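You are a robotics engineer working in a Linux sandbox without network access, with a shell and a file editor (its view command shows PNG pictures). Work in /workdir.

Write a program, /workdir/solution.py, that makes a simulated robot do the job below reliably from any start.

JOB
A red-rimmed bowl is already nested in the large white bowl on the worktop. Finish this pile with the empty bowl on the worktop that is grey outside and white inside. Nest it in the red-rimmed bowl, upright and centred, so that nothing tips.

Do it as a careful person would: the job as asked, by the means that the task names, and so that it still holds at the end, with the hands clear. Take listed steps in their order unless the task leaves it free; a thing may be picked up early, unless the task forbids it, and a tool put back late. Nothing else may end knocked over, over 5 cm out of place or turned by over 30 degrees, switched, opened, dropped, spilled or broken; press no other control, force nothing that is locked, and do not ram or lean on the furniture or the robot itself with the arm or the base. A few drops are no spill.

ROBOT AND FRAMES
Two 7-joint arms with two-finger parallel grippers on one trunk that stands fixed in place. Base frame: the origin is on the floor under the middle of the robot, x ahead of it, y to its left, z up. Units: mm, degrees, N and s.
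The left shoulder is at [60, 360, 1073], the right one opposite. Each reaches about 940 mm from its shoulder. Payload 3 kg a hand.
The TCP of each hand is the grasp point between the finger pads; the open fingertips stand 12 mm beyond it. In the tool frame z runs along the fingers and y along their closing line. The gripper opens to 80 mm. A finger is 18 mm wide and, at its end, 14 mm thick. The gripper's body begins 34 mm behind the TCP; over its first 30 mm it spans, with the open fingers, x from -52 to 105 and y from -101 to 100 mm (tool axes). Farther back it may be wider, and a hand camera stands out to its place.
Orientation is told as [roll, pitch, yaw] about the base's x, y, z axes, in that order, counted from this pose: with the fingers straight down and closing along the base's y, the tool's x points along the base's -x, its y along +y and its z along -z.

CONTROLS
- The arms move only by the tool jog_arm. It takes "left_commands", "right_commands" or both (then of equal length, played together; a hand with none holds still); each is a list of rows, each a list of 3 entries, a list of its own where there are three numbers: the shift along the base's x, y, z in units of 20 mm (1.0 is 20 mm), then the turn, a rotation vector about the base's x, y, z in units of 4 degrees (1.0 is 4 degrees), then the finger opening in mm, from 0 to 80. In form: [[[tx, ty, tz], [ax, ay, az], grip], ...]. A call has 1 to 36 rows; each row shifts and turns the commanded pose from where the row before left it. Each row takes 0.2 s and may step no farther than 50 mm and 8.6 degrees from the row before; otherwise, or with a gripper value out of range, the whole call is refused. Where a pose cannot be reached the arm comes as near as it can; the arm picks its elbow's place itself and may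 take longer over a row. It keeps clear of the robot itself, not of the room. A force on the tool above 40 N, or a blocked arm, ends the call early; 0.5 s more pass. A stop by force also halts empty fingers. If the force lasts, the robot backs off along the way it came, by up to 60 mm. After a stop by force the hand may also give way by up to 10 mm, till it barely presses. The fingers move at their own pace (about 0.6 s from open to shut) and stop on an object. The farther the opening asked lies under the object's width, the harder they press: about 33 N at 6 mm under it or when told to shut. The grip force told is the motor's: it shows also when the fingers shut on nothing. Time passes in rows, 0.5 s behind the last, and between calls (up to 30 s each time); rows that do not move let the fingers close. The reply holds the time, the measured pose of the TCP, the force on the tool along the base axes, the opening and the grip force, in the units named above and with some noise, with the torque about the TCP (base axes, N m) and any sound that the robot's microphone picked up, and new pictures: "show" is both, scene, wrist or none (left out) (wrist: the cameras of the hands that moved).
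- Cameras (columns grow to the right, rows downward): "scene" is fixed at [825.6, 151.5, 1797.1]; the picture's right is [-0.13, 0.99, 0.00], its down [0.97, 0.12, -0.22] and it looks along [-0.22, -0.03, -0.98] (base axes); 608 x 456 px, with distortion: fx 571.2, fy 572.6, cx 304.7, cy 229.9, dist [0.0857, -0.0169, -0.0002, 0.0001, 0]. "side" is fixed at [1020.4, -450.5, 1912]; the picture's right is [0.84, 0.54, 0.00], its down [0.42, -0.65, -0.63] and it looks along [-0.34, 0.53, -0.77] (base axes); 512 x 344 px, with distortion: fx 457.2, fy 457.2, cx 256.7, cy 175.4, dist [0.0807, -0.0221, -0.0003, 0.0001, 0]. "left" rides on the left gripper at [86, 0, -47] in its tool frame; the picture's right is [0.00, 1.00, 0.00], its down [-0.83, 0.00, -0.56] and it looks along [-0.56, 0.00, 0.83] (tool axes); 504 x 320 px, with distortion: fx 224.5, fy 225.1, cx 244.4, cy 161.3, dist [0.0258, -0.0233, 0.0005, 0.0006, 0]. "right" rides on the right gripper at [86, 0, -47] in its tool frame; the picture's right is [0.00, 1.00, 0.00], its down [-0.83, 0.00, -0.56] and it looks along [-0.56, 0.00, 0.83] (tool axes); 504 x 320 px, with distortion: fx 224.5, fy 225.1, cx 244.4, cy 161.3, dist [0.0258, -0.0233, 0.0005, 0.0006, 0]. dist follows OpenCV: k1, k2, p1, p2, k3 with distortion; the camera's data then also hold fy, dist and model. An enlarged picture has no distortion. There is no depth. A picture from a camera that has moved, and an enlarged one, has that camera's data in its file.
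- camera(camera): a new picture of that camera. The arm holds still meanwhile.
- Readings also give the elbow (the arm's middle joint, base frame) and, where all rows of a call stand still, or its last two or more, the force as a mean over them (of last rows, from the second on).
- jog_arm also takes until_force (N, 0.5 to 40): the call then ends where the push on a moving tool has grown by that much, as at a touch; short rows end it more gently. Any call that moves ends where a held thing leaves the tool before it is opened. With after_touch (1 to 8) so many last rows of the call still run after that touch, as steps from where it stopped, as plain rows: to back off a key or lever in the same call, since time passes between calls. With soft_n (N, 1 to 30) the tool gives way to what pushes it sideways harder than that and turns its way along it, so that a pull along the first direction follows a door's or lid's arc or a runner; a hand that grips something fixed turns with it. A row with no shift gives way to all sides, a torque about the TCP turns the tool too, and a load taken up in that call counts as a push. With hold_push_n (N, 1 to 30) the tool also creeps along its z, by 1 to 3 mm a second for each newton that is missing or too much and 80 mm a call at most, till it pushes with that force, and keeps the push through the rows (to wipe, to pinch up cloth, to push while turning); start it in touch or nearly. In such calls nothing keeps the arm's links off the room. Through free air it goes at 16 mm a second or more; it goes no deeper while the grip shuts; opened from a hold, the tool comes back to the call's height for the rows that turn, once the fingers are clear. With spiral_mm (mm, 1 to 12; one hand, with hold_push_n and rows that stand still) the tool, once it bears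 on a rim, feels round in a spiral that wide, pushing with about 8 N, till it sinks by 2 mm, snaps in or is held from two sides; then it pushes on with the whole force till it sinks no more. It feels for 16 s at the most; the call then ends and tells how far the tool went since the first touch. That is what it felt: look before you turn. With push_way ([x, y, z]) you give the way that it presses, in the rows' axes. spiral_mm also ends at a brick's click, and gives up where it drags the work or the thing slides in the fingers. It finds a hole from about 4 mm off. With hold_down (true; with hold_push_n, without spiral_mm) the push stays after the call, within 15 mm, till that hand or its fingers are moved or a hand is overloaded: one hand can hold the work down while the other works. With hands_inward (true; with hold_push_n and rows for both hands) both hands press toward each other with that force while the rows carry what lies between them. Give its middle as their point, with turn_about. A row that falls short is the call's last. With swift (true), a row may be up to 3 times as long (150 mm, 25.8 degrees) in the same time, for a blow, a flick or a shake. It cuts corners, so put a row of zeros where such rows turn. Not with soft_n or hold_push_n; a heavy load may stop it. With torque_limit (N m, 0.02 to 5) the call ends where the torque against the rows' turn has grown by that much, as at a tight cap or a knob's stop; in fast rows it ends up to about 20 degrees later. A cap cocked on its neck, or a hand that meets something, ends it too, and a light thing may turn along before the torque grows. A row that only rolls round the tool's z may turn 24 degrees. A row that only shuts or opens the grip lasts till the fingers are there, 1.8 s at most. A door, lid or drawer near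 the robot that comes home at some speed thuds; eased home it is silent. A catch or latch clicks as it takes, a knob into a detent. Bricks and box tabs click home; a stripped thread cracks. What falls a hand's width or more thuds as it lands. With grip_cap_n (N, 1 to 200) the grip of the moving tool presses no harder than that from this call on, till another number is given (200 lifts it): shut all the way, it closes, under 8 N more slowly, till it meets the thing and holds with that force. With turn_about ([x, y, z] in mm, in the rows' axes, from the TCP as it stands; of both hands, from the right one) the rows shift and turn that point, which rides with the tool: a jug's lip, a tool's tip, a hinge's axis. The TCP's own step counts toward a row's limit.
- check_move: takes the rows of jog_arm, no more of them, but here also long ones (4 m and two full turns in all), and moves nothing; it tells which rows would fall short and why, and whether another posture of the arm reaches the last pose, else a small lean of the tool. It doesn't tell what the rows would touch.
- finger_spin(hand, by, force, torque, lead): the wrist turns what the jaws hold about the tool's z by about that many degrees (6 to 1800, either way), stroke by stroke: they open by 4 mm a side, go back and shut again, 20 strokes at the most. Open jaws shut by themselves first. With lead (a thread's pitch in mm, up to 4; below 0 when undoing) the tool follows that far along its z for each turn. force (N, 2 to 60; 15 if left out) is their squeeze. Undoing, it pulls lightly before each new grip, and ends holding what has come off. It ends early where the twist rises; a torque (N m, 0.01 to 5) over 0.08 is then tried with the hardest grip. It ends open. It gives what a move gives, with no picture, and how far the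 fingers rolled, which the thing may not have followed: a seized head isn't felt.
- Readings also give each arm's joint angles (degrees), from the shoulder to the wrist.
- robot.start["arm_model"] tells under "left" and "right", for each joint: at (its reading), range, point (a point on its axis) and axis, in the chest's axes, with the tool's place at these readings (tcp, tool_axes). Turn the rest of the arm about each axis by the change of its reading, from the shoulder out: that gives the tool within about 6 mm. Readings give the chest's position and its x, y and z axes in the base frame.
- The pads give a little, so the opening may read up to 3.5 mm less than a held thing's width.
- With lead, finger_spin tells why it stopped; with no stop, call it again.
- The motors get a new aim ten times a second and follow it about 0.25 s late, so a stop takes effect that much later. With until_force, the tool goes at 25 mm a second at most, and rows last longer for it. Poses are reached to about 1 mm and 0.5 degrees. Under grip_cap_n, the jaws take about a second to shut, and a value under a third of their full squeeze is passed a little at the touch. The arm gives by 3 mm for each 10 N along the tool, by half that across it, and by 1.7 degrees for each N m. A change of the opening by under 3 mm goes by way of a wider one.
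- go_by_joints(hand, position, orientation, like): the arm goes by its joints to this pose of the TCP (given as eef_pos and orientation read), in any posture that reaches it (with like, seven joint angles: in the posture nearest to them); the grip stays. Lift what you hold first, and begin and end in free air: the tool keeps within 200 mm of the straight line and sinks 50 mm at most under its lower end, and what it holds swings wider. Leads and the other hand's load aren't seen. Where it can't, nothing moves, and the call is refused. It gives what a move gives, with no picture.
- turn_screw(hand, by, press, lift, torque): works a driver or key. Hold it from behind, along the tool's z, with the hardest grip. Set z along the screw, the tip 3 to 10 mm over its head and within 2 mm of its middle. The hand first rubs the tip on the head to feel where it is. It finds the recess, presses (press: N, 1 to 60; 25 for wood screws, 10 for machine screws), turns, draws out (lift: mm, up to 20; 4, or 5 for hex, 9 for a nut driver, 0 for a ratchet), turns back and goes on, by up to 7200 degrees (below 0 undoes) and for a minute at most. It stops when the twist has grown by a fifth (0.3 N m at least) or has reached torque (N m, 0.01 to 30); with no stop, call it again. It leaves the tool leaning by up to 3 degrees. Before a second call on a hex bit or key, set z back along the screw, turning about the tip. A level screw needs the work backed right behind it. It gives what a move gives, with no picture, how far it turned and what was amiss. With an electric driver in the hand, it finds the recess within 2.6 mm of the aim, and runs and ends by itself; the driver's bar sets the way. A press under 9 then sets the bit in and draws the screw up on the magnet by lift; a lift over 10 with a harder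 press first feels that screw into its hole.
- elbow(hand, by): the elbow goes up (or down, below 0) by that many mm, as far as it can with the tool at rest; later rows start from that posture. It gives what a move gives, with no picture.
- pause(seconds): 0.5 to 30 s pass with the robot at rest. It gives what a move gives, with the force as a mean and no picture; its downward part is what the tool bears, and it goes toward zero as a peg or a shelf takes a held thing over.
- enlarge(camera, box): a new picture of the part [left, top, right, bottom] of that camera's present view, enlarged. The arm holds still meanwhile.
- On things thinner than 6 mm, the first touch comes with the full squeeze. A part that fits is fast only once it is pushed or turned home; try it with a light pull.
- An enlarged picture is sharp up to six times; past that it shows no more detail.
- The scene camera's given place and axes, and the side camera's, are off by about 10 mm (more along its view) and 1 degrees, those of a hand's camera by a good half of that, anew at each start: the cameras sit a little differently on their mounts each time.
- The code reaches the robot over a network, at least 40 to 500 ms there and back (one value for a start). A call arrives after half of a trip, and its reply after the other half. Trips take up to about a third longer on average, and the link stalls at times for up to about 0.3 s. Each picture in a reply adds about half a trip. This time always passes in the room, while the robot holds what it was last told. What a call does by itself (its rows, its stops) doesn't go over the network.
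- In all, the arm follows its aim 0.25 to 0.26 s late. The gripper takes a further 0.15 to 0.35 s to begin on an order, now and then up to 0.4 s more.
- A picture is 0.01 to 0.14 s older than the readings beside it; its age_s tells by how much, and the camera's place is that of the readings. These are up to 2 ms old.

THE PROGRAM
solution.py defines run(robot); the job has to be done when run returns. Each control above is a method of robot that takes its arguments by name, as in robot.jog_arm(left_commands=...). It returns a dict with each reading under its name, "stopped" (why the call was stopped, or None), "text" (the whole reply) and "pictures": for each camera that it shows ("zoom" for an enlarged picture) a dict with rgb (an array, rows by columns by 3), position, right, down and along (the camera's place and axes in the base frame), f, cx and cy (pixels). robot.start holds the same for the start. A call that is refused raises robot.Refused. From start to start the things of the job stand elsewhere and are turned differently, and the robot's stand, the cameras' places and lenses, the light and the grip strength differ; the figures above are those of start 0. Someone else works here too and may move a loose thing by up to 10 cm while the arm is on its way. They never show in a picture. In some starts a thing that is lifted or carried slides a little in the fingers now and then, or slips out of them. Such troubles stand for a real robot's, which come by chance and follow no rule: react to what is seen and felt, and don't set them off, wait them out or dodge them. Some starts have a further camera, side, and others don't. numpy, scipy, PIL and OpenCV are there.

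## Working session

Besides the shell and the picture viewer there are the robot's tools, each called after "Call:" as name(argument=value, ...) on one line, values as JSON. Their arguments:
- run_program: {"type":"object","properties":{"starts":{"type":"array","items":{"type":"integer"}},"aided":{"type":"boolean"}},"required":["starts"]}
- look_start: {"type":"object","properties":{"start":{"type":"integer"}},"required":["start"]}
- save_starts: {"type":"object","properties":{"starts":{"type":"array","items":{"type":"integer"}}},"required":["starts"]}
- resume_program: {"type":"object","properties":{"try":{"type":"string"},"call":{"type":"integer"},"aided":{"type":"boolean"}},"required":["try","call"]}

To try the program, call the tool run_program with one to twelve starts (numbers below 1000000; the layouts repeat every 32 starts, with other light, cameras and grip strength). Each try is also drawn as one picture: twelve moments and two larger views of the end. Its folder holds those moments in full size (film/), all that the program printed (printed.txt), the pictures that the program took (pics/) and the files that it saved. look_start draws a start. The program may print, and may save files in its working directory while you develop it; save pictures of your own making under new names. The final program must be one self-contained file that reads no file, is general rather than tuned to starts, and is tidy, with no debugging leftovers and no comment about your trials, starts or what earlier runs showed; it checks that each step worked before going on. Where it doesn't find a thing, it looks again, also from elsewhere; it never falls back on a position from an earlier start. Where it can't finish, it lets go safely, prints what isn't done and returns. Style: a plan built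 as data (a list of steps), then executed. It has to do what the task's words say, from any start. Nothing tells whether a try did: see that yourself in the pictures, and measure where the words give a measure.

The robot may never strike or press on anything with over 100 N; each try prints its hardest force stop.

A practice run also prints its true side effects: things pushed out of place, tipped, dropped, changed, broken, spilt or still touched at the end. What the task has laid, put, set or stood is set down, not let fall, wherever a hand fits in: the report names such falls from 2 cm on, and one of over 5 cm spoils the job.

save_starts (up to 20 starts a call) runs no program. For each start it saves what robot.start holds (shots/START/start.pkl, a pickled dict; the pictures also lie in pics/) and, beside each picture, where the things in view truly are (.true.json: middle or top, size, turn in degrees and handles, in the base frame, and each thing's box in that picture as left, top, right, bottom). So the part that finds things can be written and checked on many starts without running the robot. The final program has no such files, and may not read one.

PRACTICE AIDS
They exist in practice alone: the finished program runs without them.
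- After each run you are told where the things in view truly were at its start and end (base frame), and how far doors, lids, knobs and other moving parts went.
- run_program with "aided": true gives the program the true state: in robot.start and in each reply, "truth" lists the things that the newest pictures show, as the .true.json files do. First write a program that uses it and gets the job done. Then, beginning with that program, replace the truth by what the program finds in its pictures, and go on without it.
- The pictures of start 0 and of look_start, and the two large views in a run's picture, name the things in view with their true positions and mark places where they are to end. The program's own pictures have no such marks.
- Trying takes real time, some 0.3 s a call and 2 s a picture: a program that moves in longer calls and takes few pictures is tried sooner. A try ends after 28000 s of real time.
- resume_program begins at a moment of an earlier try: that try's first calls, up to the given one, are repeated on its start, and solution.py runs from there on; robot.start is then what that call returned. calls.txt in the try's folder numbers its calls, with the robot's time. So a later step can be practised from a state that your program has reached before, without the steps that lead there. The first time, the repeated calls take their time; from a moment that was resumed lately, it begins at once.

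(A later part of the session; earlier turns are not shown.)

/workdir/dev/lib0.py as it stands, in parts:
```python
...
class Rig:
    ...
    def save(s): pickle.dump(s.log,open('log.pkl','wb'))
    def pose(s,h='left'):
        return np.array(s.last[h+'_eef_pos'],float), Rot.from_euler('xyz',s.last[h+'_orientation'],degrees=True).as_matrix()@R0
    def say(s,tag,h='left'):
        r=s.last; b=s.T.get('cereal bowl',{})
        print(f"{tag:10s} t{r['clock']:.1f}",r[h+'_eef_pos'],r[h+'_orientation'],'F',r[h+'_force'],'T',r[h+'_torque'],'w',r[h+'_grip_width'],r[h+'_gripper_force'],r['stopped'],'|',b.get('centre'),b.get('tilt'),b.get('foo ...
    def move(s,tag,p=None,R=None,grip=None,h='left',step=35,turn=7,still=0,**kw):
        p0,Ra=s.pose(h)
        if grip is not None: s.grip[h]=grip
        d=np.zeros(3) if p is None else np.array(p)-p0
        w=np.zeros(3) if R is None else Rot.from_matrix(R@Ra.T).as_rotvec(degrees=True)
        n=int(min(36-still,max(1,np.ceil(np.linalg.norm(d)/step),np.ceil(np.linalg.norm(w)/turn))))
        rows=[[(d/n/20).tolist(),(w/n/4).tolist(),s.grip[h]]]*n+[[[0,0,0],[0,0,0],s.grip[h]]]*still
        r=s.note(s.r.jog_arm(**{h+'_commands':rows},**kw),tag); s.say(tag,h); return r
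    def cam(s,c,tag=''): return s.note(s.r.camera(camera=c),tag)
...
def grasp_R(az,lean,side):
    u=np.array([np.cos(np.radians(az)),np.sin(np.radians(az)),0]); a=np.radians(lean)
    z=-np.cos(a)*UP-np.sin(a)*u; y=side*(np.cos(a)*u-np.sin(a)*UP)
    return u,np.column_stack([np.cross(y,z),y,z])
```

View /workdir/dev/a.png

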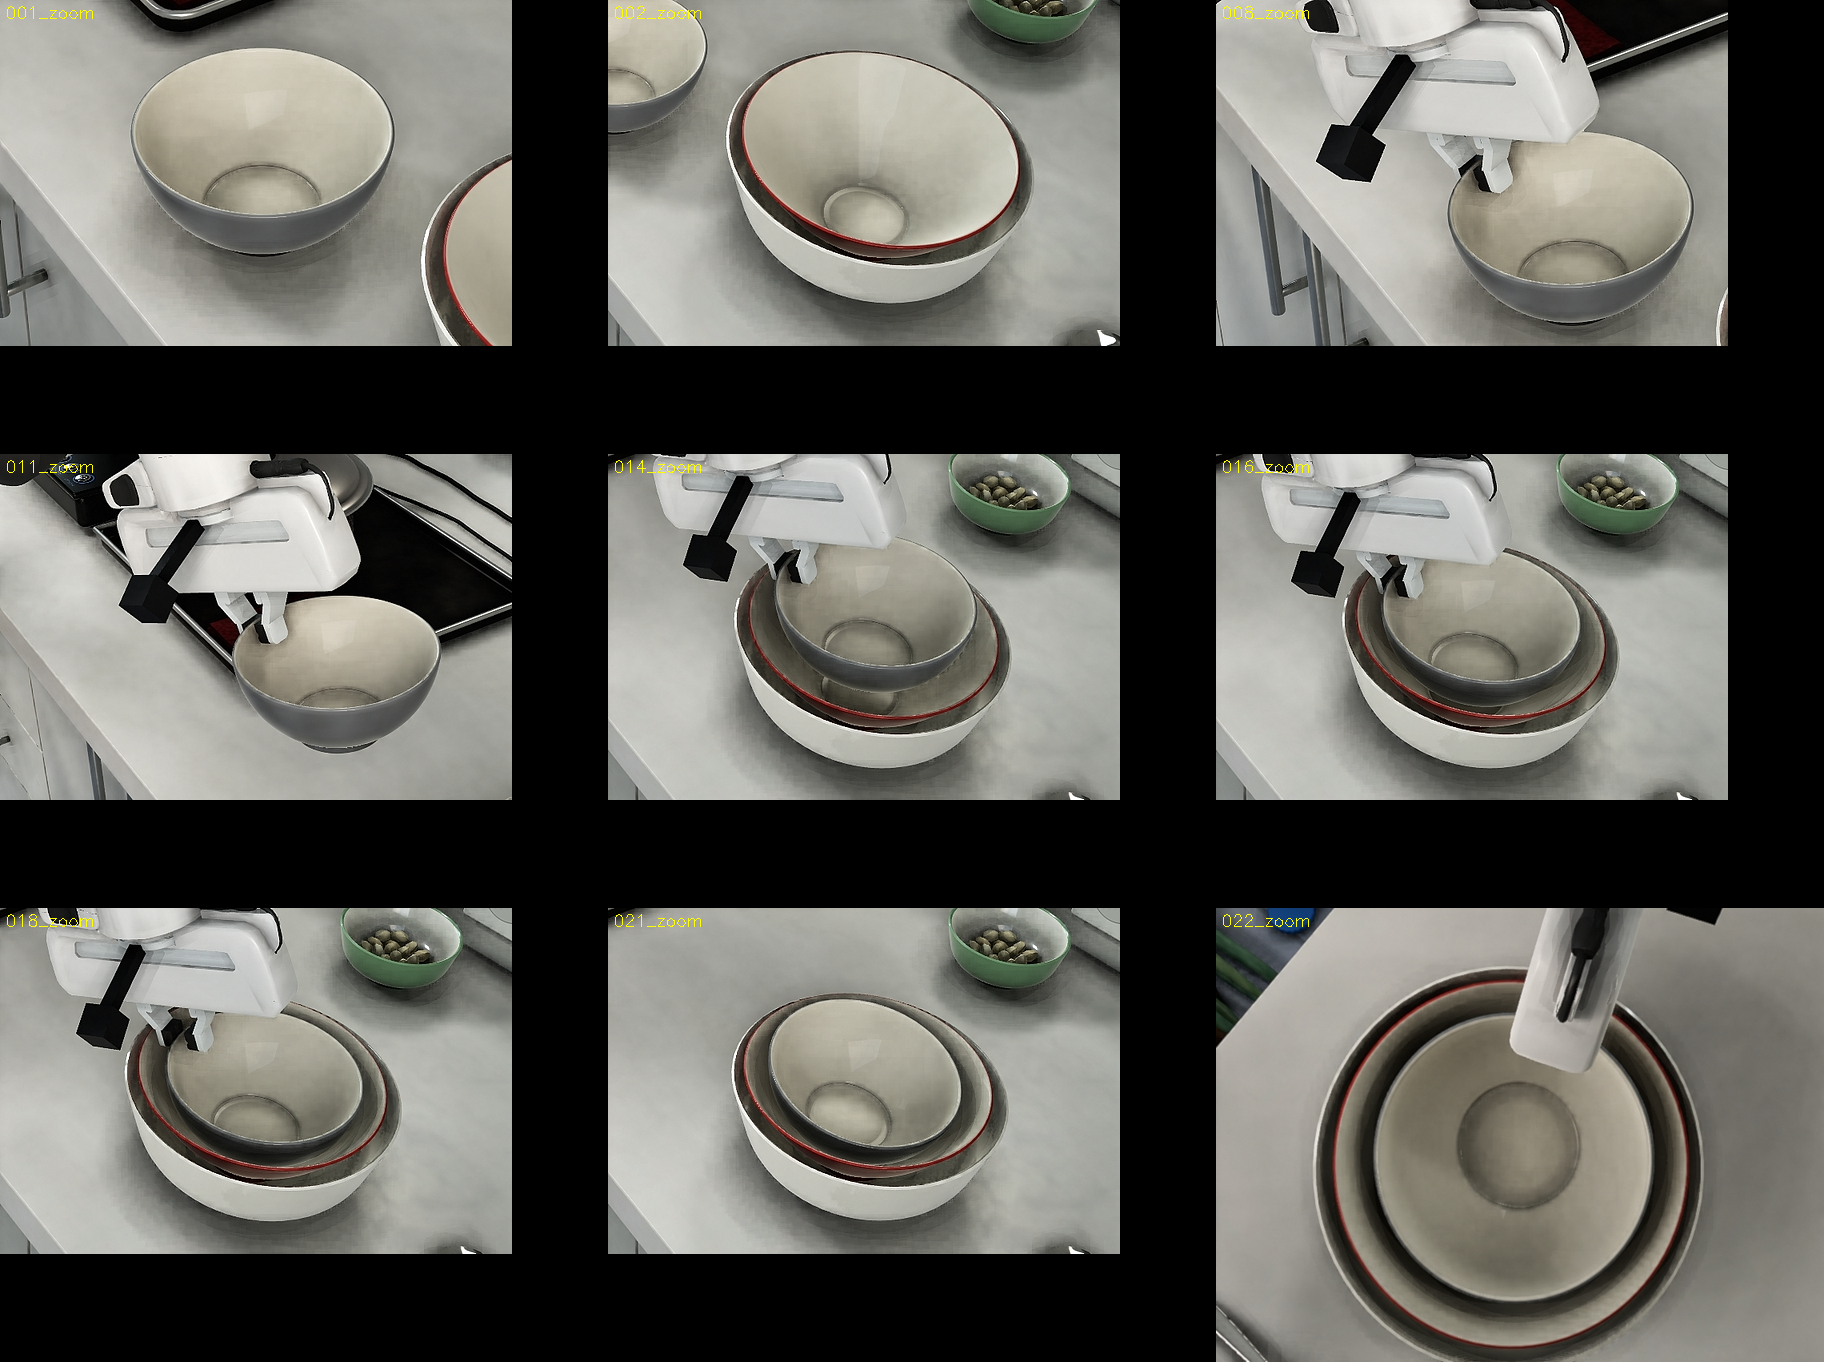

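View /workdir/dev/b.png

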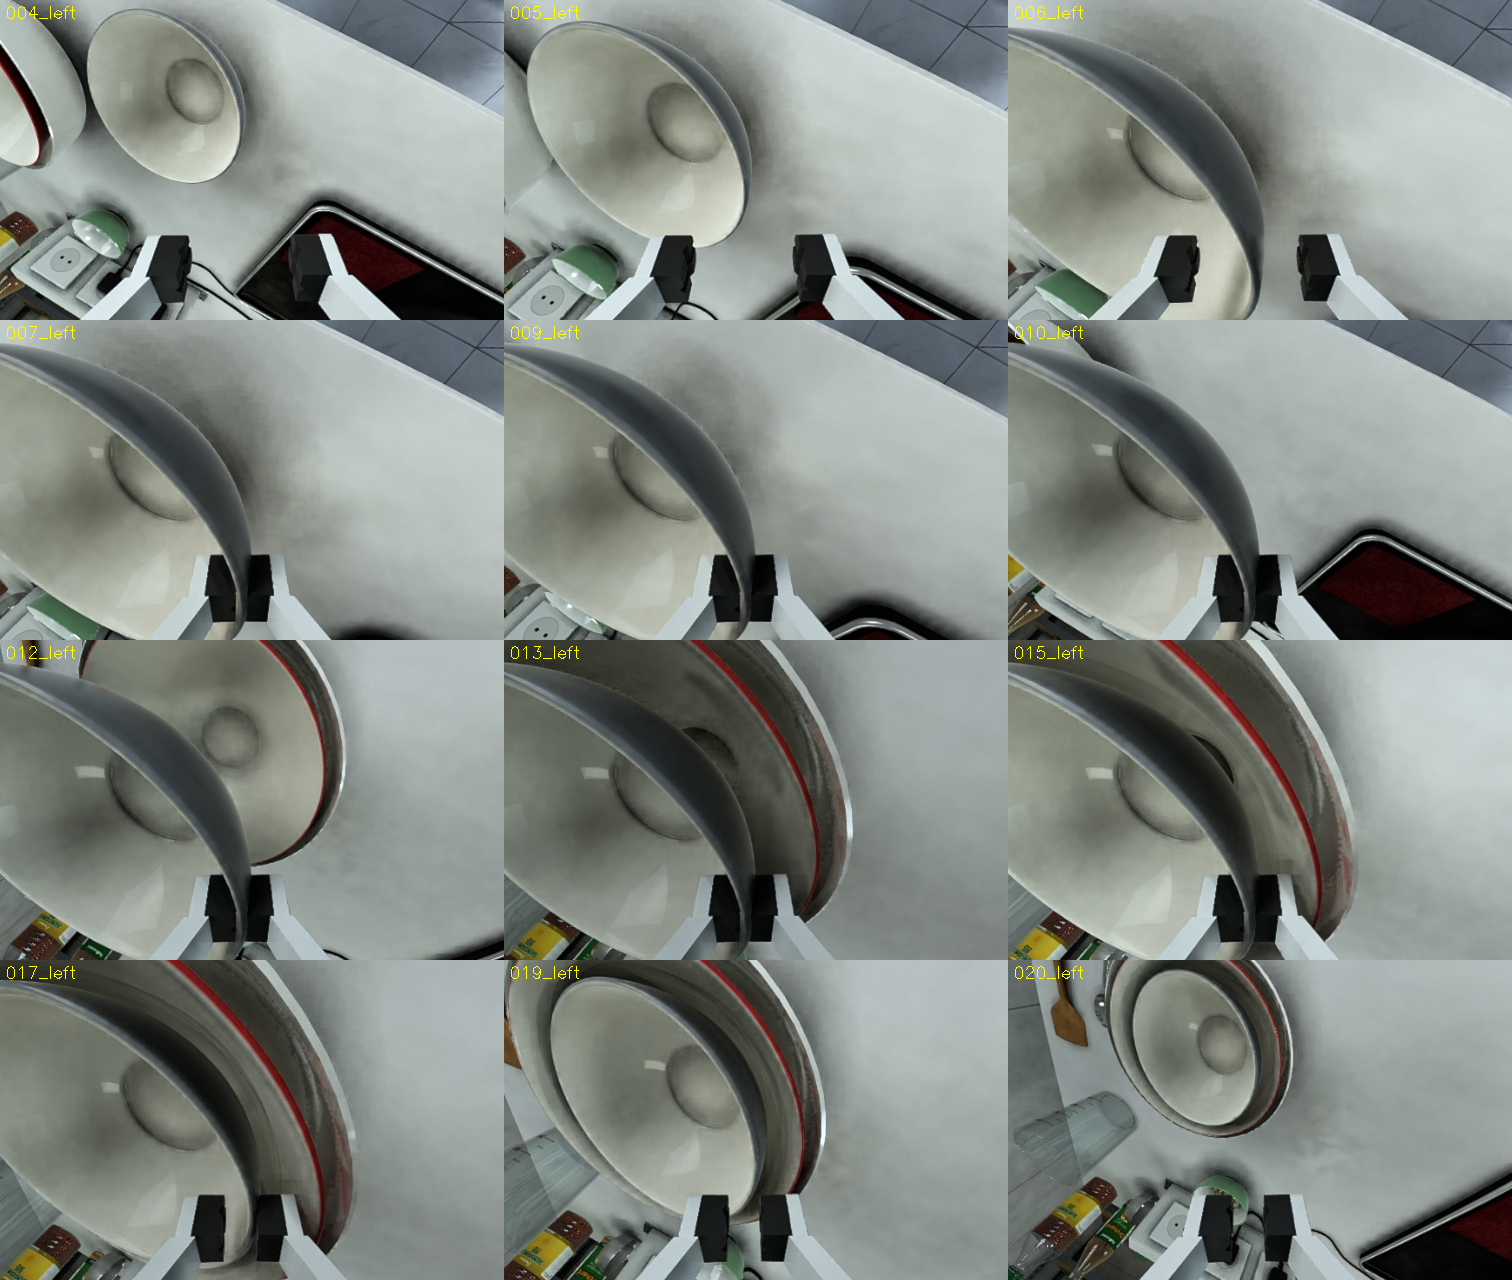

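```bash
cd /workdir; python3 - <<'E'
import pickle
L=pickle.load(open('runs/002_start8/log.pkl','rb'))
for tag,r,pl,pr,T in L:
    print(tag,[(t['name'][:6],t.get('centre'),t.get('tilt'),t.get('foot_top_z'),t.get('top')) for t in r.get('truth',[]) if t['name'] in('cereal bowl','noodle bowl','large white bowl')])
E
```

```text
start [('cereal', [699.0, 81.0, 884.0], 0, [850.0, 918.0], None), ('noodle', None, None, None, [905.0, -14.0, 865.0])]
 [('cereal', [699.0, 81.0, 884.0], 0, [850.0, 918.0], None), ('noodle', None, None, None, [905.0, -14.0, 865.0])]
 [('cereal', [699.0, 81.0, 884.0], 0, [850.0, 918.0], None), ('noodle', None, None, None, [905.0, -14.0, 865.0])]
park [('cereal', [699.0, 81.0, 884.0], 0, [850.0, 918.0], None), ('noodle', None, None, None, [905.0, -14.0, 865.0])]
pre [('cereal', [699.0, 81.0, 884.0], 0, [850.0, 918.0], None), ('noodle', None, None, None, [905.0, -14.0, 865.0]), ('noodle', [905.0, -14.0, 899.0], 0, [857.0, 942.0], None), ('large ', [905.0, -14.0, 893.0], 0, [850.0, 936.0], None)]
pre2 [('cereal', [699.0, 81.0, 884.0], 0, [850.0, 918.0], None), ('noodle', None, None, None, [905.0, -14.0, 865.0]), ('noodle', [905.0, -14.0, 899.0], 0, [857.0, 942.0], None), ('large ', [905.0, -14.0, 893.0], 0, [850.0, 936.0], None)]
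down [('cereal', [699.0, 81.0, 884.0], 0, [850.0, 918.0], None), ('noodle', None, None, None, [905.0, -14.0, 865.0]), ('noodle', [905.0, -14.0, 899.0], 0, [857.0, 942.0], None), ('large ', [905.0, -14.0, 893.0], 0, [850.0, 936.0], None)]
shut [('cereal', [701.0, 79.0, 887.0], 2, [849.0, 925.0], None), ('noodle', None, None, None, [905.0, -14.0, 865.0]), ('noodle', [905.0, -14.0, 899.0], 0, [857.0, 942.0], None), ('large ', [905.0, -14.0, 893.0], 0, [850.0, 936.0], None)]
 [('cereal', [701.0, 79.0, 887.0], 2, [849.0, 925.0], None), ('noodle', None, None, None, [905.0, -14.0, 865.0]), ('noodle', [905.0, -14.0, 899.0], 0, [857.0, 942.0], None), ('large ', [905.0, -14.0, 893.0], 0, [850.0, 936.0], None)]
lift [('cereal', [699.0, 79.0, 910.0], 2, [873.0, 948.0], None), ('noodle', None, None, None, [905.0, -14.0, 865.0]), ('noodle', [905.0, -14.0, 899.0], 0, [857.0, 942.0], None), ('large ', [905.0, -14.0, 893.0], 0, [850.0, 936.0], None)]
lift [('cereal', [699.0, 78.0, 1002.0], 2, [964.0, 1040.0], None), ('noodle', None, None, None, [905.0, -14.0, 865.0]), ('noodle', [905.0, -14.0, 899.0], 0, [857.0, 942.0], None), ('large ', [905.0, -14.0, 893.0], 0, [850.0, 936.0], None)]
 [('cereal', [699.0, 78.0, 1002.0], 2, [964.0, 1040.0], None), ('noodle', None, None, None, [905.0, -14.0, 865.0]), ('noodle', [905.0, -14.0, 899.0], 0, [857.0, 942.0], None), ('large ', [905.0, -14.0, 893.0], 0, [850.0, 936.0], None)]
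over [('cereal', [905.0, -14.0, 1001.0], 2, [963.0, 1039.0], None), ('noodle', None, None, None, [905.0, -14.0, 865.0]), ('noodle', [905.0, -14.0, 899.0], 0, [857.0, 942.0], None), ('large ', [905.0, -14.0, 893.0], 0, [850.0, 936.0], None)]
lower [('cereal', [905.0, -15.0, 936.0], 2, [898.0, 974.0], None), ('noodle', None, None, None, [905.0, -14.0, 865.0]), ('noodle', [905.0, -14.0, 899.0], 0, [857.0, 942.0], None), ('large ', [905.0, -14.0, 893.0], 0, [850.0, 936.0], None)]
 [('cereal', [905.0, -15.0, 936.0], 2, [898.0, 974.0], None), ('noodle', None, None, None, [905.0, -14.0, 865.0]), ('noodle', [905.0, -14.0, 899.0], 0, [857.0, 942.0], None), ('large ', [905.0, -14.0, 893.0], 0, [850.0, 936.0], None)]
touch [('cereal', [905.0, -14.0, 920.0], 2, [883.0, 958.0], None), ('noodle', None, None, None, [905.0, -13.0, 865.0]), ('noodle', [905.0, -13.0, 899.0], 0, [857.0, 942.0], None), ('large ', [905.0, -14.0, 893.0], 0, [850.0, 936.0], None)]
 [('cereal', [905.0, -14.0, 920.0], 2, [883.0, 958.0], None), ('noodle', None, None, None, [905.0, -13.0, 865.0]), ('noodle', [905.0, -13.0, 899.0], 0, [857.0, 942.0], None), ('large ', [905.0, -14.0, 893.0], 0, [850.0, 936.0], None)]
open [('cereal', [905.0, -14.0, 912.0], 2, [876.0, 948.0], None), ('noodle', None, None, None, [903.0, -12.0, 865.0]), ('noodle', [903.0, -12.0, 899.0], 0, [857.0, 942.0], None), ('large ', [904.0, -13.0, 893.0], 0, [850.0, 936.0], None)]
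 [('cereal', [905.0, -14.0, 912.0], 2, [876.0, 948.0], None), ('noodle', None, None, None, [903.0, -12.0, 865.0]), ('noodle', [903.0, -12.0, 899.0], 0, [857.0, 942.0], None), ('large ', [904.0, -13.0, 893.0], 0, [850.0, 936.0], None)]
out [('cereal', [896.0, -8.0, 911.0], 7, [867.0, 956.0], None), ('noodle', None, None, None, [901.0, -11.0, 865.0]), ('noodle', [901.0, -11.0, 900.0], 0, [857.0, 942.0], None), ('large ', [903.0, -13.0, 893.0], 0, [850.0, 936.0], None)]
out [('cereal', [896.0, -8.0, 911.0], 7, [867.0, 956.0], None), ('noodle', None, None, None, [901.0, -11.0, 865.0]), ('noodle', [901.0, -11.0, 900.0], 0, [857.0, 942.0], None), ('large ', [903.0, -13.0, 893.0], 0, [850.0, 936.0], None)]
 [('cereal', [896.0, -8.0, 911.0], 7, [867.0, 956.0], None), ('noodle', None, None, None, [901.0, -11.0, 865.0]), ('noodle', [901.0, -11.0, 900.0], 0, [857.0, 942.0], None), ('large ', [903.0, -13.0, 893.0], 0, [850.0, 936.0], None)]
 [('cereal', [896.0, -8.0, 911.0], 7, [867.0, 956.0], None), ('noodle', None, None, None, [901.0, -11.0, 865.0]), ('noodle', [901.0, -11.0, 900.0], 0, [857.0, 942.0], None), ('large ', [903.0, -13.0, 893.0], 0, [850.0, 936.0], None)]
```

```bash
cd /workdir; sed -i "s/,b.get('foot_top_z'))/,'N',s.T['noodle bowl'].get('top'),s.T['noodle bowl'].get('tilt'))/; s/r\['stopped'\],'|'/(r['stopped'] or '')[:18],'|'/" dev/lib0.py
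cat > dev/e2.py <<'E'
PAR={724:(6,0,8),803:(6,3,8),701:(6,6,8),688:(2,3,8),706:(2,0,8),665:(0,3,8)}
def run(robot):
    g=Rig(robot)
    try: go(g,robot)
    finally: g.save()
def go(g,robot):
    B=np.array(g.T['cereal bowl']['centre']); P=np.array(g.T['noodle bowl']['top'])
    depth,pre,op=PAR[int(B[0])]; print('PAR',depth,pre,op)
    g.move('park',[480,-380,1250],h='right')
    az=np.degrees(np.arctan2(360-P[1],60-P[0]))
    u,R=grasp_R(az,18,1)
    G=np.array([B[0],B[1],918])+u*72.5+R[:,2]*depth
    r=g.move('pre',G-R[:,2]*120,R,40,show='wrist')
    B=np.array(g.T['cereal bowl']['centre'])
    G=np.array([B[0],B[1],918])+u*72.5+R[:,2]*depth
    g.move('pre2',G-R[:,2]*50,R,40,still=2)
    g.move('down',G,R,step=12,still=2)
    g.move('shut',grip=0,still=3)
    g.move('lift',G+UP*25,step=8,still=3)
    g.move('lift',G+UP*115,step=20,still=3,show='wrist')
    u,R=grasp_R(az,18-pre,1)
    Bn=np.array(g.T['cereal bowl']['centre']); p,_=g.pose()
    g.move('over',p+[P[0]-Bn[0],P[1]-Bn[1],0],R,step=20,still=3,show='wrist')
    Bn=np.array(g.T['cereal bowl']['centre']); p,_=g.pose()
    g.move('lower',p+np.array([P[0],P[1],926])-Bn-u*2,step=15,still=5,show='wrist')
    f0=np.array(g.last['left_force'])
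    for i in range(12):
        p,_=g.pose()
        g.move('step',p-UP*2,still=5)
        if g.last['left_force'][2]>-1: break
    g.move('open',grip=op,still=5,show='wrist')
    for i in range(5):
        p,R=g.pose()
        g.move('out',p-R[:,2]*4,step=2,still=4)
    g.move('out',p-R[:,2]*100,step=25,show='wrist')
E
cat dev/lib0.py dev/e2.py > solution.py
```

```text
(no output)
```

Call:
run_program(starts=[0,1,2], aided=true)

```text
start 0: the program ran to its end; ended at 54 s after 21 calls; force stops 0; side effects: none; picture: runs/003_start0/film.png
truly, at the start (base frame, mm): cereal bowl middle [724.0, 321.0, 884.0], turned 93.0 degrees; noodle bowl top [834.0, 57.0, 865.0], turned -45.0 degrees; dark red dishcloth middle [530.0, 414.0, 860.0], its own corners [[441.0, 416.0, 857.0], [528.0, 327.0, 857.0], [534.0, 329.0, 863.0], [444.0, 416.0, 863.0]], 52% lying open; domed steel lid middle [449.0, 594.0, 963.0], turned -45.0 degrees; dark steel tray middle [512.0, 556.0, 858.0], turned -45.0 degrees; chopper cord middle [495.0, 677.0, 955.0]; shallow steel pan middle [449.0, 594.0, 896.0], turned -45.0 degrees; chopper plug middle [906.0, 511.0, 928.0], turned -45.0 degrees
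truly, at the end (base frame, mm): cereal bowl middle [834.0, 60.0, 910.0], turned 89.0 degrees; noodle bowl top [834.0, 58.0, 865.0], turned -45.0 degrees; noodle bowl middle [834.0, 58.0, 899.0], turned -45.0 degrees; large white bowl middle [833.0, 57.0, 893.0], turned -45.0 degrees; soup spoon middle [940.0, -77.0, 859.0], turned 43.0 degrees; green bowl middle [969.0, 333.0, 876.0], turned -45.0 degrees; top right drawer unit drawer middle [960.0, 76.0, 721.0], slid to 0.0 (shut 0.0, open 495.0); wooden spatula middle [1015.0, -137.0, 856.0], turned 47.0 degrees; cooker plug middle [984.0, 433.0, 928.0], turned -45.0 degrees; dark red dishcloth middle [530.0, 414.0, 860.0], its own corners [[441.0, 416.0, 857.0], [528.0, 327.0, 857.0], [534.0, 329.0, 863.0], [444.0, 416.0, 863.0]], 52% lying open; measuring jug middle [1153.0, 107.0, 922.0], turned -25.0 degrees
truly, parts that move: top right drawer unit drawer slides from 0 (shut) to 495 (open) mm: 0 at the start, 0 to 0 on the way, 0 at the end; second right drawer unit drawer slides from 0 (shut) to 495 (open) mm: 0 at the start, 0 to 0 on the way, 0 at the end
, -0.3, -3.4] T [0.07, 0.22, -0.03] w 3.2 33.2  | [723.0, 319.0, 910.0] 1 N [834.0, 57.0, 865.0] 0
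lift       t17.7 [658.0, 347.4, 1027.7] [-18.0, -0.1, 68.6] F [0.2, 0.2, -2.6] T [0.1, 0.23, 0.02] w 3.5 33.1  | [722.0, 319.0, 1000.0] 1 N [834.0, 57.0, 865.0] 0
over       t22.6 [769.8, 83.5, 1026.2] [-18.5, 0.0, 68.6] F [1.0, -0.3, -4.6] T [0.09, 0.18, -0.04] w 3.0 33.3  | [835.0, 56.0, 1000.0] 2 N [834.0, 57.0, 865.0] 0
lower      t25.9 [771.2, 85.0, 952.5] [-18.5, 0.0, 68.6] F [0.0, 0.0, -3.2] T [0.1, 0.19, 0.01] w 3.0 33.1  | [837.0, 58.0, 926.0] 2 N [834.0, 57.0, 865.0] 0
step       t28.5 [771.1, 85.1, 951.1] [-18.5, 0.0, 68.6] F [-0.2, 0.2, -3.0] T [0.08, 0.16, -0.02] w 3.0 32.9  | [837.0, 58.0, 924.0] 2 N [834.0, 57.0, 865.0] 0
step       t30.7 [771.1, 85.1, 949.1] [-18.5, 0.0, 68.6] F [-0.5, 0.0, -3.7] T [0.12, 0.22, 0.01] w 3.0 32.7  | [837.0, 58.0, 922.0] 2 N [834.0, 57.0, 865.0] 0
step       t32.9 [771.2, 85.3, 946.6] [-18.5, 0.0, 68.6] F [0.1, 0.0, -3.4] T [0.11, 0.21, -0.02] w 3.0 32.6  | [836.0, 58.0, 920.0] 2 N [834.0, 57.0, 865.0] 0
step       t35.1 [771.2, 85.1, 945.0] [-18.5, 0.0, 68.6] F [0.1, -0.2, -2.0] T [0.08, 0.23, -0.01] w 3.0 32.6  | [836.0, 58.0, 918.0] 2 N [834.0, 57.0, 865.0] 0
step       t37.4 [771.3, 84.2, 943.4] [-18.5, 0.0, 68.6] F [1.1, 0.7, -0.5] T [0.14, 0.2, 0.0] w 3.0 33.4  | [837.0, 57.0, 917.0] 2 N [834.0, 57.0, 865.0] 0
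open       t40.1 [771.6, 84.0, 943.3] [-18.5, 0.0, 68.6] F [1.6, -0.6, 2.0] T [-0.02, 0.04, -0.01] w 7.8 0.1  | [835.0, 58.0, 914.0] 1 N [832.0, 58.0, 865.0] 0
out        t42.5 [770.3, 84.5, 944.0] [-18.5, 0.0, 68.6] F [3.0, -0.7, -2.5] T [-0.04, -0.1, -0.01] w 7.8 0.0  | [834.0, 58.0, 914.0] 1 N [831.0, 59.0, 865.0] 0
out        t44.8 [768.9, 85.5, 950.4] [-18.4, 0.0, 68.6] F [-2.0, 0.8, -1.1] T [0.0, 0.06, -0.03] w 8.5 1.0  | [833.0, 60.0, 912.0] 2 N [831.0, 59.0, 865.0] 1
out        t47.2 [768.3, 85.5, 954.0] [-18.4, 0.0, 68.6] F [-1.2, 1.3, -0.5] T [0.0, 0.04, 0.01] w 8.5 1.4  | [834.0, 60.0, 912.0] 2 N [831.0, 59.0, 866.0] 1
out        t49.6 [766.9, 86.5, 958.2] [-18.4, 0.0, 68.6] F [-1.0, 1.2, -1.7] T [-0.02, -0.01, 0.01] w 8.5 1.2  | [834.0, 60.0, 911.0] 3 N [832.0, 59.0, 866.0] 2
out        t52.0 [765.5, 87.5, 962.4] [-18.5, 0.0, 68.6] F [-0.4, -0.1, 0.7] T [0.02, -0.05, 0.0] w 8.5 0.0  | [834.0, 60.0, 910.0] 2 N [834.0, 58.0, 865.0] 0
out        t53.9 [737.9, 97.7, 1052.8] [-18.4, 0.0, 68.6] F [0.1, 0.0, -0.6] T [-0.04, -0.01, 0.0] w 8.5 0.0  | [834.0, 60.0, 910.0] 2 N [834.0, 58.0, 865.0] 0

start 1: the program ran to its end; ended at 52 s after 23 calls; force stops 0; side effects: none; picture: runs/003_start1/film.png
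truly, at the start (base frame, mm): cereal bowl middle [803.0, 315.0, 884.0], turned -138.0 degrees; noodle bowl top [870.0, 21.0, 865.0], turned -45.0 degrees; dark red dishcloth middle [565.0, 378.0, 860.0], its own corners [[476.0, 381.0, 857.0], [564.0, 292.0, 857.0], [569.0, 294.0, 863.0], [480.0, 381.0, 863.0]], 52% lying open; domed steel lid middle [485.0, 559.0, 963.0], turned -45.0 degrees; shallow steel pan middle [485.0, 559.0, 896.0], turned -45.0 degrees; dark steel tray middle [547.0, 520.0, 858.0], turned -45.0 degrees; chopper cord middle [530.0, 641.0, 955.0]
truly, at the end (base frame, mm): cereal bowl middle [868.0, 19.0, 910.0], turned -135.0 degrees; noodle bowl top [870.0, 21.0, 865.0], turned -44.0 degrees; noodle bowl middle [870.0, 21.0, 899.0], turned -44.0 degrees; large white bowl middle [870.0, 21.0, 893.0], turned -45.0 degrees; soup spoon middle [976.0, -113.0, 859.0], turned 43.0 degrees; green bowl middle [1004.0, 297.0, 876.0], turned -45.0 degrees; top right drawer unit drawer middle [995.0, 40.0, 721.0], slid to 0.0 (shut 0.0, open 495.0); wooden spatula middle [1050.0, -173.0, 856.0], turned 47.0 degrees; measuring jug middle [1188.0, 71.0, 922.0], turned -25.0 degrees; cooker plug middle [1020.0, 397.0, 928.0], turned -45.0 degrees; dark red dishcloth middle [565.0, 378.0, 860.0], its own corners [[476.0, 381.0, 857.0], [564.0, 292.0, 857.0], [569.0, 294.0, 863.0], [480.0, 381.0, 863.0]], 52% lying open
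truly, parts that move: top right drawer unit drawer slides from 0 (shut) to 495 (open) mm: 0 at the start, 0 to 0 on the way, 0 at the end; second right drawer unit drawer slides from 0 (shut) to 495 (open) mm: 0 at the start, 0 to 0 on the way, 0 at the end
8, 0.19, 0.0] w 3.9 41.4  | [869.0, 22.0, 997.0] 3 N [870.0, 21.0, 865.0] 0
lower      t24.0 [807.4, 44.9, 957.0] [-15.1, -0.2, 67.3] F [-0.1, 0.2, -3.1] T [0.08, 0.21, 0.01] w 3.9 42.3  | [871.0, 20.0, 927.0] 3 N [870.0, 21.0, 865.0] 0
step       t26.1 [808.1, 44.3, 954.9] [-15.2, -0.2, 67.3] F [-0.9, 0.1, -3.1] T [0.12, 0.23, 0.02] w 3.9 42.2  | [872.0, 19.0, 925.0] 3 N [870.0, 21.0, 865.0] 0
step       t28.0 [807.9, 44.9, 952.9] [-15.1, -0.2, 67.3] F [0.0, -0.1, -3.4] T [0.07, 0.19, -0.03] w 3.9 41.9  | [872.0, 20.0, 923.0] 3 N [870.0, 21.0, 865.0] 0
step       t30.1 [807.9, 44.7, 950.8] [-15.2, -0.2, 67.3] F [-1.1, -0.8, -3.5] T [0.1, 0.22, -0.01] w 3.9 42.0  | [872.0, 20.0, 920.0] 3 N [870.0, 21.0, 865.0] 0
step       t32.1 [807.7, 44.9, 948.6] [-15.2, -0.2, 67.3] F [0.4, -0.5, -3.2] T [0.09, 0.22, 0.02] w 3.9 41.6  | [872.0, 20.0, 918.0] 3 N [870.0, 21.0, 865.0] 0
step       t34.1 [807.3, 45.2, 946.4] [-15.2, -0.2, 67.3] F [-0.3, -0.2, -2.6] T [0.09, 0.16, -0.03] w 3.9 42.2  | [872.0, 20.0, 916.0] 3 N [870.0, 21.0, 865.0] 0
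step       t36.1 [808.1, 44.6, 945.1] [-15.5, -0.2, 67.3] F [-0.5, 0.7, -1.5] T [-0.02, 0.03, -0.02] w 3.9 42.1  | [872.0, 20.0, 916.0] 2 N [870.0, 21.0, 865.0] 0
step       t38.1 [808.5, 44.6, 944.3] [-15.7, -0.2, 67.3] F [-2.0, 1.6, 0.0] T [-0.03, -0.07, -0.01] w 3.9 42.1  | [873.0, 19.0, 915.0] 2 N [871.0, 21.0, 865.0] 0
open       t40.5 [808.3, 44.6, 944.5] [-15.8, -0.2, 67.3] F [-0.4, 0.1, -0.2] T [-0.01, 0.01, 0.02] w 8.2 0.0  | [871.0, 20.0, 914.0] 2 N [870.0, 21.0, 865.0] 0
out        t42.6 [807.2, 44.2, 945.0] [-15.4, -0.3, 67.3] F [-0.1, 0.1, -1.5] T [-0.03, -0.1, 0.02] w 8.5 0.3  | [870.0, 20.0, 915.0] 2 N [869.0, 21.0, 865.0] 0
out        t44.6 [806.3, 44.9, 949.4] [-15.3, -0.2, 67.3] F [-2.0, 0.5, -1.9] T [-0.01, -0.03, -0.02] w 8.4 1.0  | [870.0, 20.0, 914.0] 2 N [869.0, 21.0, 865.0] 0
out        t46.6 [805.4, 45.6, 953.4] [-15.2, -0.3, 67.3] F [-1.3, 0.9, -1.9] T [0.02, 0.01, -0.01] w 8.4 1.1  | [870.0, 19.0, 913.0] 3 N [869.0, 21.0, 866.0] 1
out        t48.6 [803.6, 46.4, 956.9] [-15.2, -0.3, 67.3] F [-2.3, -0.1, -1.0] T [0.01, 0.05, -0.01] w 8.4 1.4  | [869.0, 19.0, 911.0] 3 N [869.0, 21.0, 866.0] 1
out        t50.6 [802.4, 47.2, 960.9] [-15.3, -0.2, 67.3] F [0.4, 0.6, -0.7] T [0.01, 0.01, -0.04] w 8.3 0.1  | [868.0, 19.0, 910.0] 2 N [870.0, 21.0, 865.0] 0
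out        t52.2 [780.0, 55.1, 1053.1] [-15.2, -0.2, 67.3] F [-0.6, -0.5, -0.4] T [0.0, 0.0, 0.02] w 8.3 0.0  | [868.0, 19.0, 910.0] 2 N [870.0, 21.0, 865.0] 0

start 2: the program ran to its end; ended at 47 s after 21 calls; force stops 0; side effects: none; picture: runs/003_start2/film.png
truly, at the start (base frame, mm): cereal bowl middle [701.0, 268.0, 884.0], turned -142.0 degrees; noodle bowl top [870.0, 22.0, 865.0], turned -45.0 degrees; dark red dishcloth middle [565.0, 379.0, 860.0], its own corners [[476.0, 381.0, 857.0], [564.0, 292.0, 857.0], [569.0, 294.0, 863.0], [480.0, 381.0, 863.0]], 52% lying open; domed steel lid middle [485.0, 559.0, 963.0], turned -45.0 degrees; shallow steel pan middle [485.0, 559.0, 896.0], turned -45.0 degrees; dark steel tray middle [547.0, 521.0, 858.0], turned -45.0 degrees; chopper cord middle [530.0, 642.0, 955.0]
truly, at the end (base frame, mm): cereal bowl middle [866.0, 23.0, 912.0], turned -144.0 degrees; noodle bowl top [873.0, 20.0, 865.0], turned -45.0 degrees; noodle bowl middle [873.0, 20.0, 899.0], turned -45.0 degrees; large white bowl middle [871.0, 21.0, 893.0], turned -45.0 degrees; soup spoon middle [976.0, -113.0, 859.0], turned 43.0 degrees; green bowl middle [1004.0, 297.0, 876.0], turned -45.0 degrees; top right drawer unit drawer middle [995.0, 41.0, 721.0], slid to 0.0 (shut 0.0, open 495.0); wooden spatula middle [1050.0, -173.0, 856.0], turned 47.0 degrees; measuring jug middle [1188.0, 71.0, 922.0], turned -25.0 degrees; cooker plug middle [1020.0, 398.0, 928.0], turned -45.0 degrees; dark red dishcloth middle [565.0, 379.0, 860.0], its own corners [[476.0, 381.0, 857.0], [564.0, 292.0, 857.0], [569.0, 294.0, 863.0], [480.0, 381.0, 863.0]], 52% lying open
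truly, parts that move: top right drawer unit drawer slides from 0 (shut) to 495 (open) mm: 0 at the start, 0 to 0 on the way, 0 at the end; second right drawer unit drawer slides from 0 (shut) to 495 (open) mm: 0 at the start, 0 to 0 on the way, 0 at the end
 T [0.09, 0.26, -0.02] w 4.7 40.9  | [702.0, 268.0, 910.0] 0 N [870.0, 22.0, 865.0] 0
lift       t15.4 [634.1, 295.3, 1028.4] [-18.2, 0.3, 67.2] F [0.1, -0.9, -2.8] T [0.08, 0.24, 0.03] w 4.7 41.3  | [700.0, 268.0, 1001.0] 0 N [870.0, 22.0, 865.0] 0
over       t19.9 [803.5, 47.2, 1027.9] [-12.3, 0.0, 67.3] F [-0.7, 0.6, -3.6] T [0.08, 0.23, 0.03] w 4.7 40.9  | [866.0, 22.0, 994.0] 6 N [870.0, 22.0, 865.0] 0
lower      t22.8 [809.8, 49.0, 959.6] [-12.0, 0.0, 67.3] F [0.8, -0.5, -3.5] T [0.11, 0.21, -0.02] w 4.7 41.1  | [872.0, 23.0, 925.0] 6 N [870.0, 22.0, 865.0] 0
step       t24.8 [809.7, 48.7, 957.9] [-12.0, 0.0, 67.3] F [0.0, 0.3, -4.2] T [0.09, 0.2, 0.02] w 4.7 41.1  | [872.0, 23.0, 923.0] 6 N [870.0, 22.0, 865.0] 0
step       t26.8 [809.2, 49.4, 955.6] [-12.0, 0.0, 67.3] F [0.0, 0.0, -3.4] T [0.08, 0.2, -0.02] w 4.7 41.0  | [872.0, 24.0, 921.0] 6 N [870.0, 22.0, 865.0] 0
step       t28.7 [808.9, 49.3, 953.7] [-12.1, 0.0, 67.3] F [-1.0, 0.0, -2.3] T [0.06, 0.22, -0.01] w 4.7 41.0  | [871.0, 24.0, 919.0] 6 N [870.0, 22.0, 865.0] 0
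step       t30.6 [808.7, 49.3, 952.4] [-12.3, 0.0, 67.2] F [-1.3, -1.2, -1.4] T [0.05, 0.05, -0.03] w 4.7 41.0  | [871.0, 23.0, 918.0] 5 N [870.0, 22.0, 865.0] 0
step       t32.6 [809.3, 48.5, 950.2] [-12.5, -0.1, 67.4] F [-3.2, 0.9, -0.6] T [0.03, -0.04, 0.04] w 4.7 41.4  | [872.0, 23.0, 916.0] 5 N [870.0, 22.0, 866.0] 1
open       t34.5 [809.5, 48.5, 949.3] [-12.1, 0.1, 67.4] F [-2.2, 0.4, -0.1] T [0.01, -0.01, 0.01] w 7.8 0.5  | [872.0, 21.0, 913.0] 3 N [873.0, 20.0, 865.0] 0
out        t36.6 [809.1, 49.1, 952.7] [-12.0, 0.1, 67.3] F [-1.5, 1.4, -1.3] T [-0.02, -0.01, -0.01] w 7.8 0.5  | [870.0, 21.0, 913.0] 5 N [873.0, 20.0, 865.0] 0
out        t38.7 [808.6, 49.5, 956.7] [-12.0, 0.1, 67.3] F [-1.2, 0.3, -1.3] T [0.03, 0.03, -0.03] w 7.8 0.3  | [869.0, 21.0, 913.0] 7 N [873.0, 20.0, 865.0] 0
out        t40.9 [807.1, 50.0, 960.2] [-12.0, 0.1, 67.3] F [-0.7, 0.3, -0.5] T [-0.01, -0.01, -0.02] w 7.6 0.9  | [868.0, 21.0, 912.0] 8 N [873.0, 20.0, 865.0] 0
out        t43.0 [806.4, 49.9, 965.2] [-12.0, 0.1, 67.3] F [-1.6, 0.7, -1.6] T [0.03, 0.05, 0.04] w 7.9 1.5  | [867.0, 22.0, 913.0] 10 N [873.0, 20.0, 865.0] 0
out        t45.1 [805.8, 50.3, 969.1] [-12.0, 0.1, 67.3] F [-2.2, 0.1, -1.2] T [-0.01, -0.01, 0.01] w 7.7 1.5  | [866.0, 22.0, 913.0] 10 N [873.0, 20.0, 865.0] 0
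out        t46.7 [787.5, 56.8, 1062.1] [-12.0, 0.1, 67.3] F [0.0, 0.0, -0.5] T [-0.05, 0.02, 0.0] w 7.5 0.1  | [866.0, 23.0, 912.0] 10 N [873.0, 20.0, 865.0] 0
```

```bash
cd /workdir; python3 - <<'E'
s=open('dev/lib0.py').read()
s=s.replace("s.T['noodle bowl'].get('tilt'))","s.T['noodle bowl'].get('tilt'),r.get('sound',''),file=open('log.txt','a'))")
open('dev/lib0.py','w').write(s)
E
cat > dev/e3.py <<'E'
VAR=[(6,0,8,18),(6,0,8,30),(6,0,12,30),(2,0,8,18),(2,0,8,30),(2,0,12,24),(6,-2,8,24),(2,-2,8,24),(-1,0,8,24),(-1,0,12,24),(6,0,12,18),(9,0,8,24)]
KEY=[(688,151),(824,280),(706,253),(665,152),(629,222),(699,81),(736,145),(621,190),(689,162),(612,195),(698,231),(658,218)]
def run(robot):
    g=Rig(robot)
    try: go(g,robot)
    finally: g.save()
def go(g,robot):
    C=lambda: np.array(g.T['cereal bowl']['centre'])
    N=lambda: np.array(g.T['noodle bowl']['top'])
    B=C(); P=N()
    depth,pre,op,wa=VAR[int(np.argmin(np.linalg.norm(np.array(KEY)-B[:2],axis=1)))]; print('PAR',depth,pre,op,wa)
    g.move('park',[480,-380,1250],h='right')
    az=np.degrees(np.arctan2(360-P[1],60-P[0]))
    u,R=grasp_R(az,18,1)
    g.move('vpile',np.array([P[0],P[1],942])+u*72.5-R[:,2]*130+R[:,0]*30,R,40,still=2,show='wrist')
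    for k in range(3):
        B=C()
        G=np.array([B[0],B[1],918])+u*72.5+R[:,2]*depth
        g.move('vbowl',G-R[:,2]*130+R[:,0]*30,R,40,still=2,show='wrist')
        if np.linalg.norm(C()-B)>3: print('moved',B,C()); continue
        g.move('pre',G-R[:,2]*55,R,40,still=2,show='wrist')
        if np.linalg.norm(C()-B)>3: print('moved2',B,C()); continue
        break
    g.move('down',G,R,step=12,still=2,show='wrist')
    g.move('shut',grip=0,still=3,show='wrist')
    r=g.move('lift',G+UP*20,step=8,still=3,show='wrist')
    if r['stopped']: print(r['text'][-300:])
    r=g.move('lift2',G+UP*110,step=20,still=3,show='wrist')
    if r['stopped']: print(r['text'][-300:])
    u,R=grasp_R(az,18-pre,1)
    Bn=C(); p,_=g.pose(); P=N()
    if Bn[2]<950: print('lost'); g.cam('scene','lost'); return
    r=g.move('over',p+[P[0]-Bn[0],P[1]-Bn[1],0],R,step=20,still=3,show='both')
    if r['stopped']: print(r['text'][-300:]); return
    Bn=C(); p,_=g.pose(); P=N()
    r=g.move('lower',p+np.array([P[0],P[1],945])-Bn,step=15,still=3,show='wrist')
    if r['stopped']: print(r['text'][-300:]); return
    Bn=C(); p,_=g.pose()
    g.move('lower2',p+np.array([P[0],P[1],924])-Bn-u*2,step=8,still=5,show='wrist')
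    for i in range(12):
        p,_=g.pose()
        g.move('step',p-UP*1.5,still=5)
        if g.last['left_force'][2]>-1.5: break
    a=(C(),g.T['cereal bowl']['tilt'])
    g.move('open',grip=op,still=5,show='wrist')
    b=(C(),g.T['cereal bowl']['tilt'])
    p,R=g.pose()
    w=np.cos(np.radians(wa))*UP+np.sin(np.radians(wa))*u
    g.move('out',p+w*30,step=3,still=2)
    g.move('vend',np.array([P[0],P[1],942])+u*72.5-R[:,2]*100+R[:,0]*25,R,40,still=2,show='wrist')
    print('touch',a[0]-P,a[1],'open',b[0]-P,b[1],'end',C()-N(),g.T['cereal bowl']['tilt'],'pile',N()-P)
E
cat dev/lib0.py dev/e3.py > solution.py
```

```text
(no output)
```

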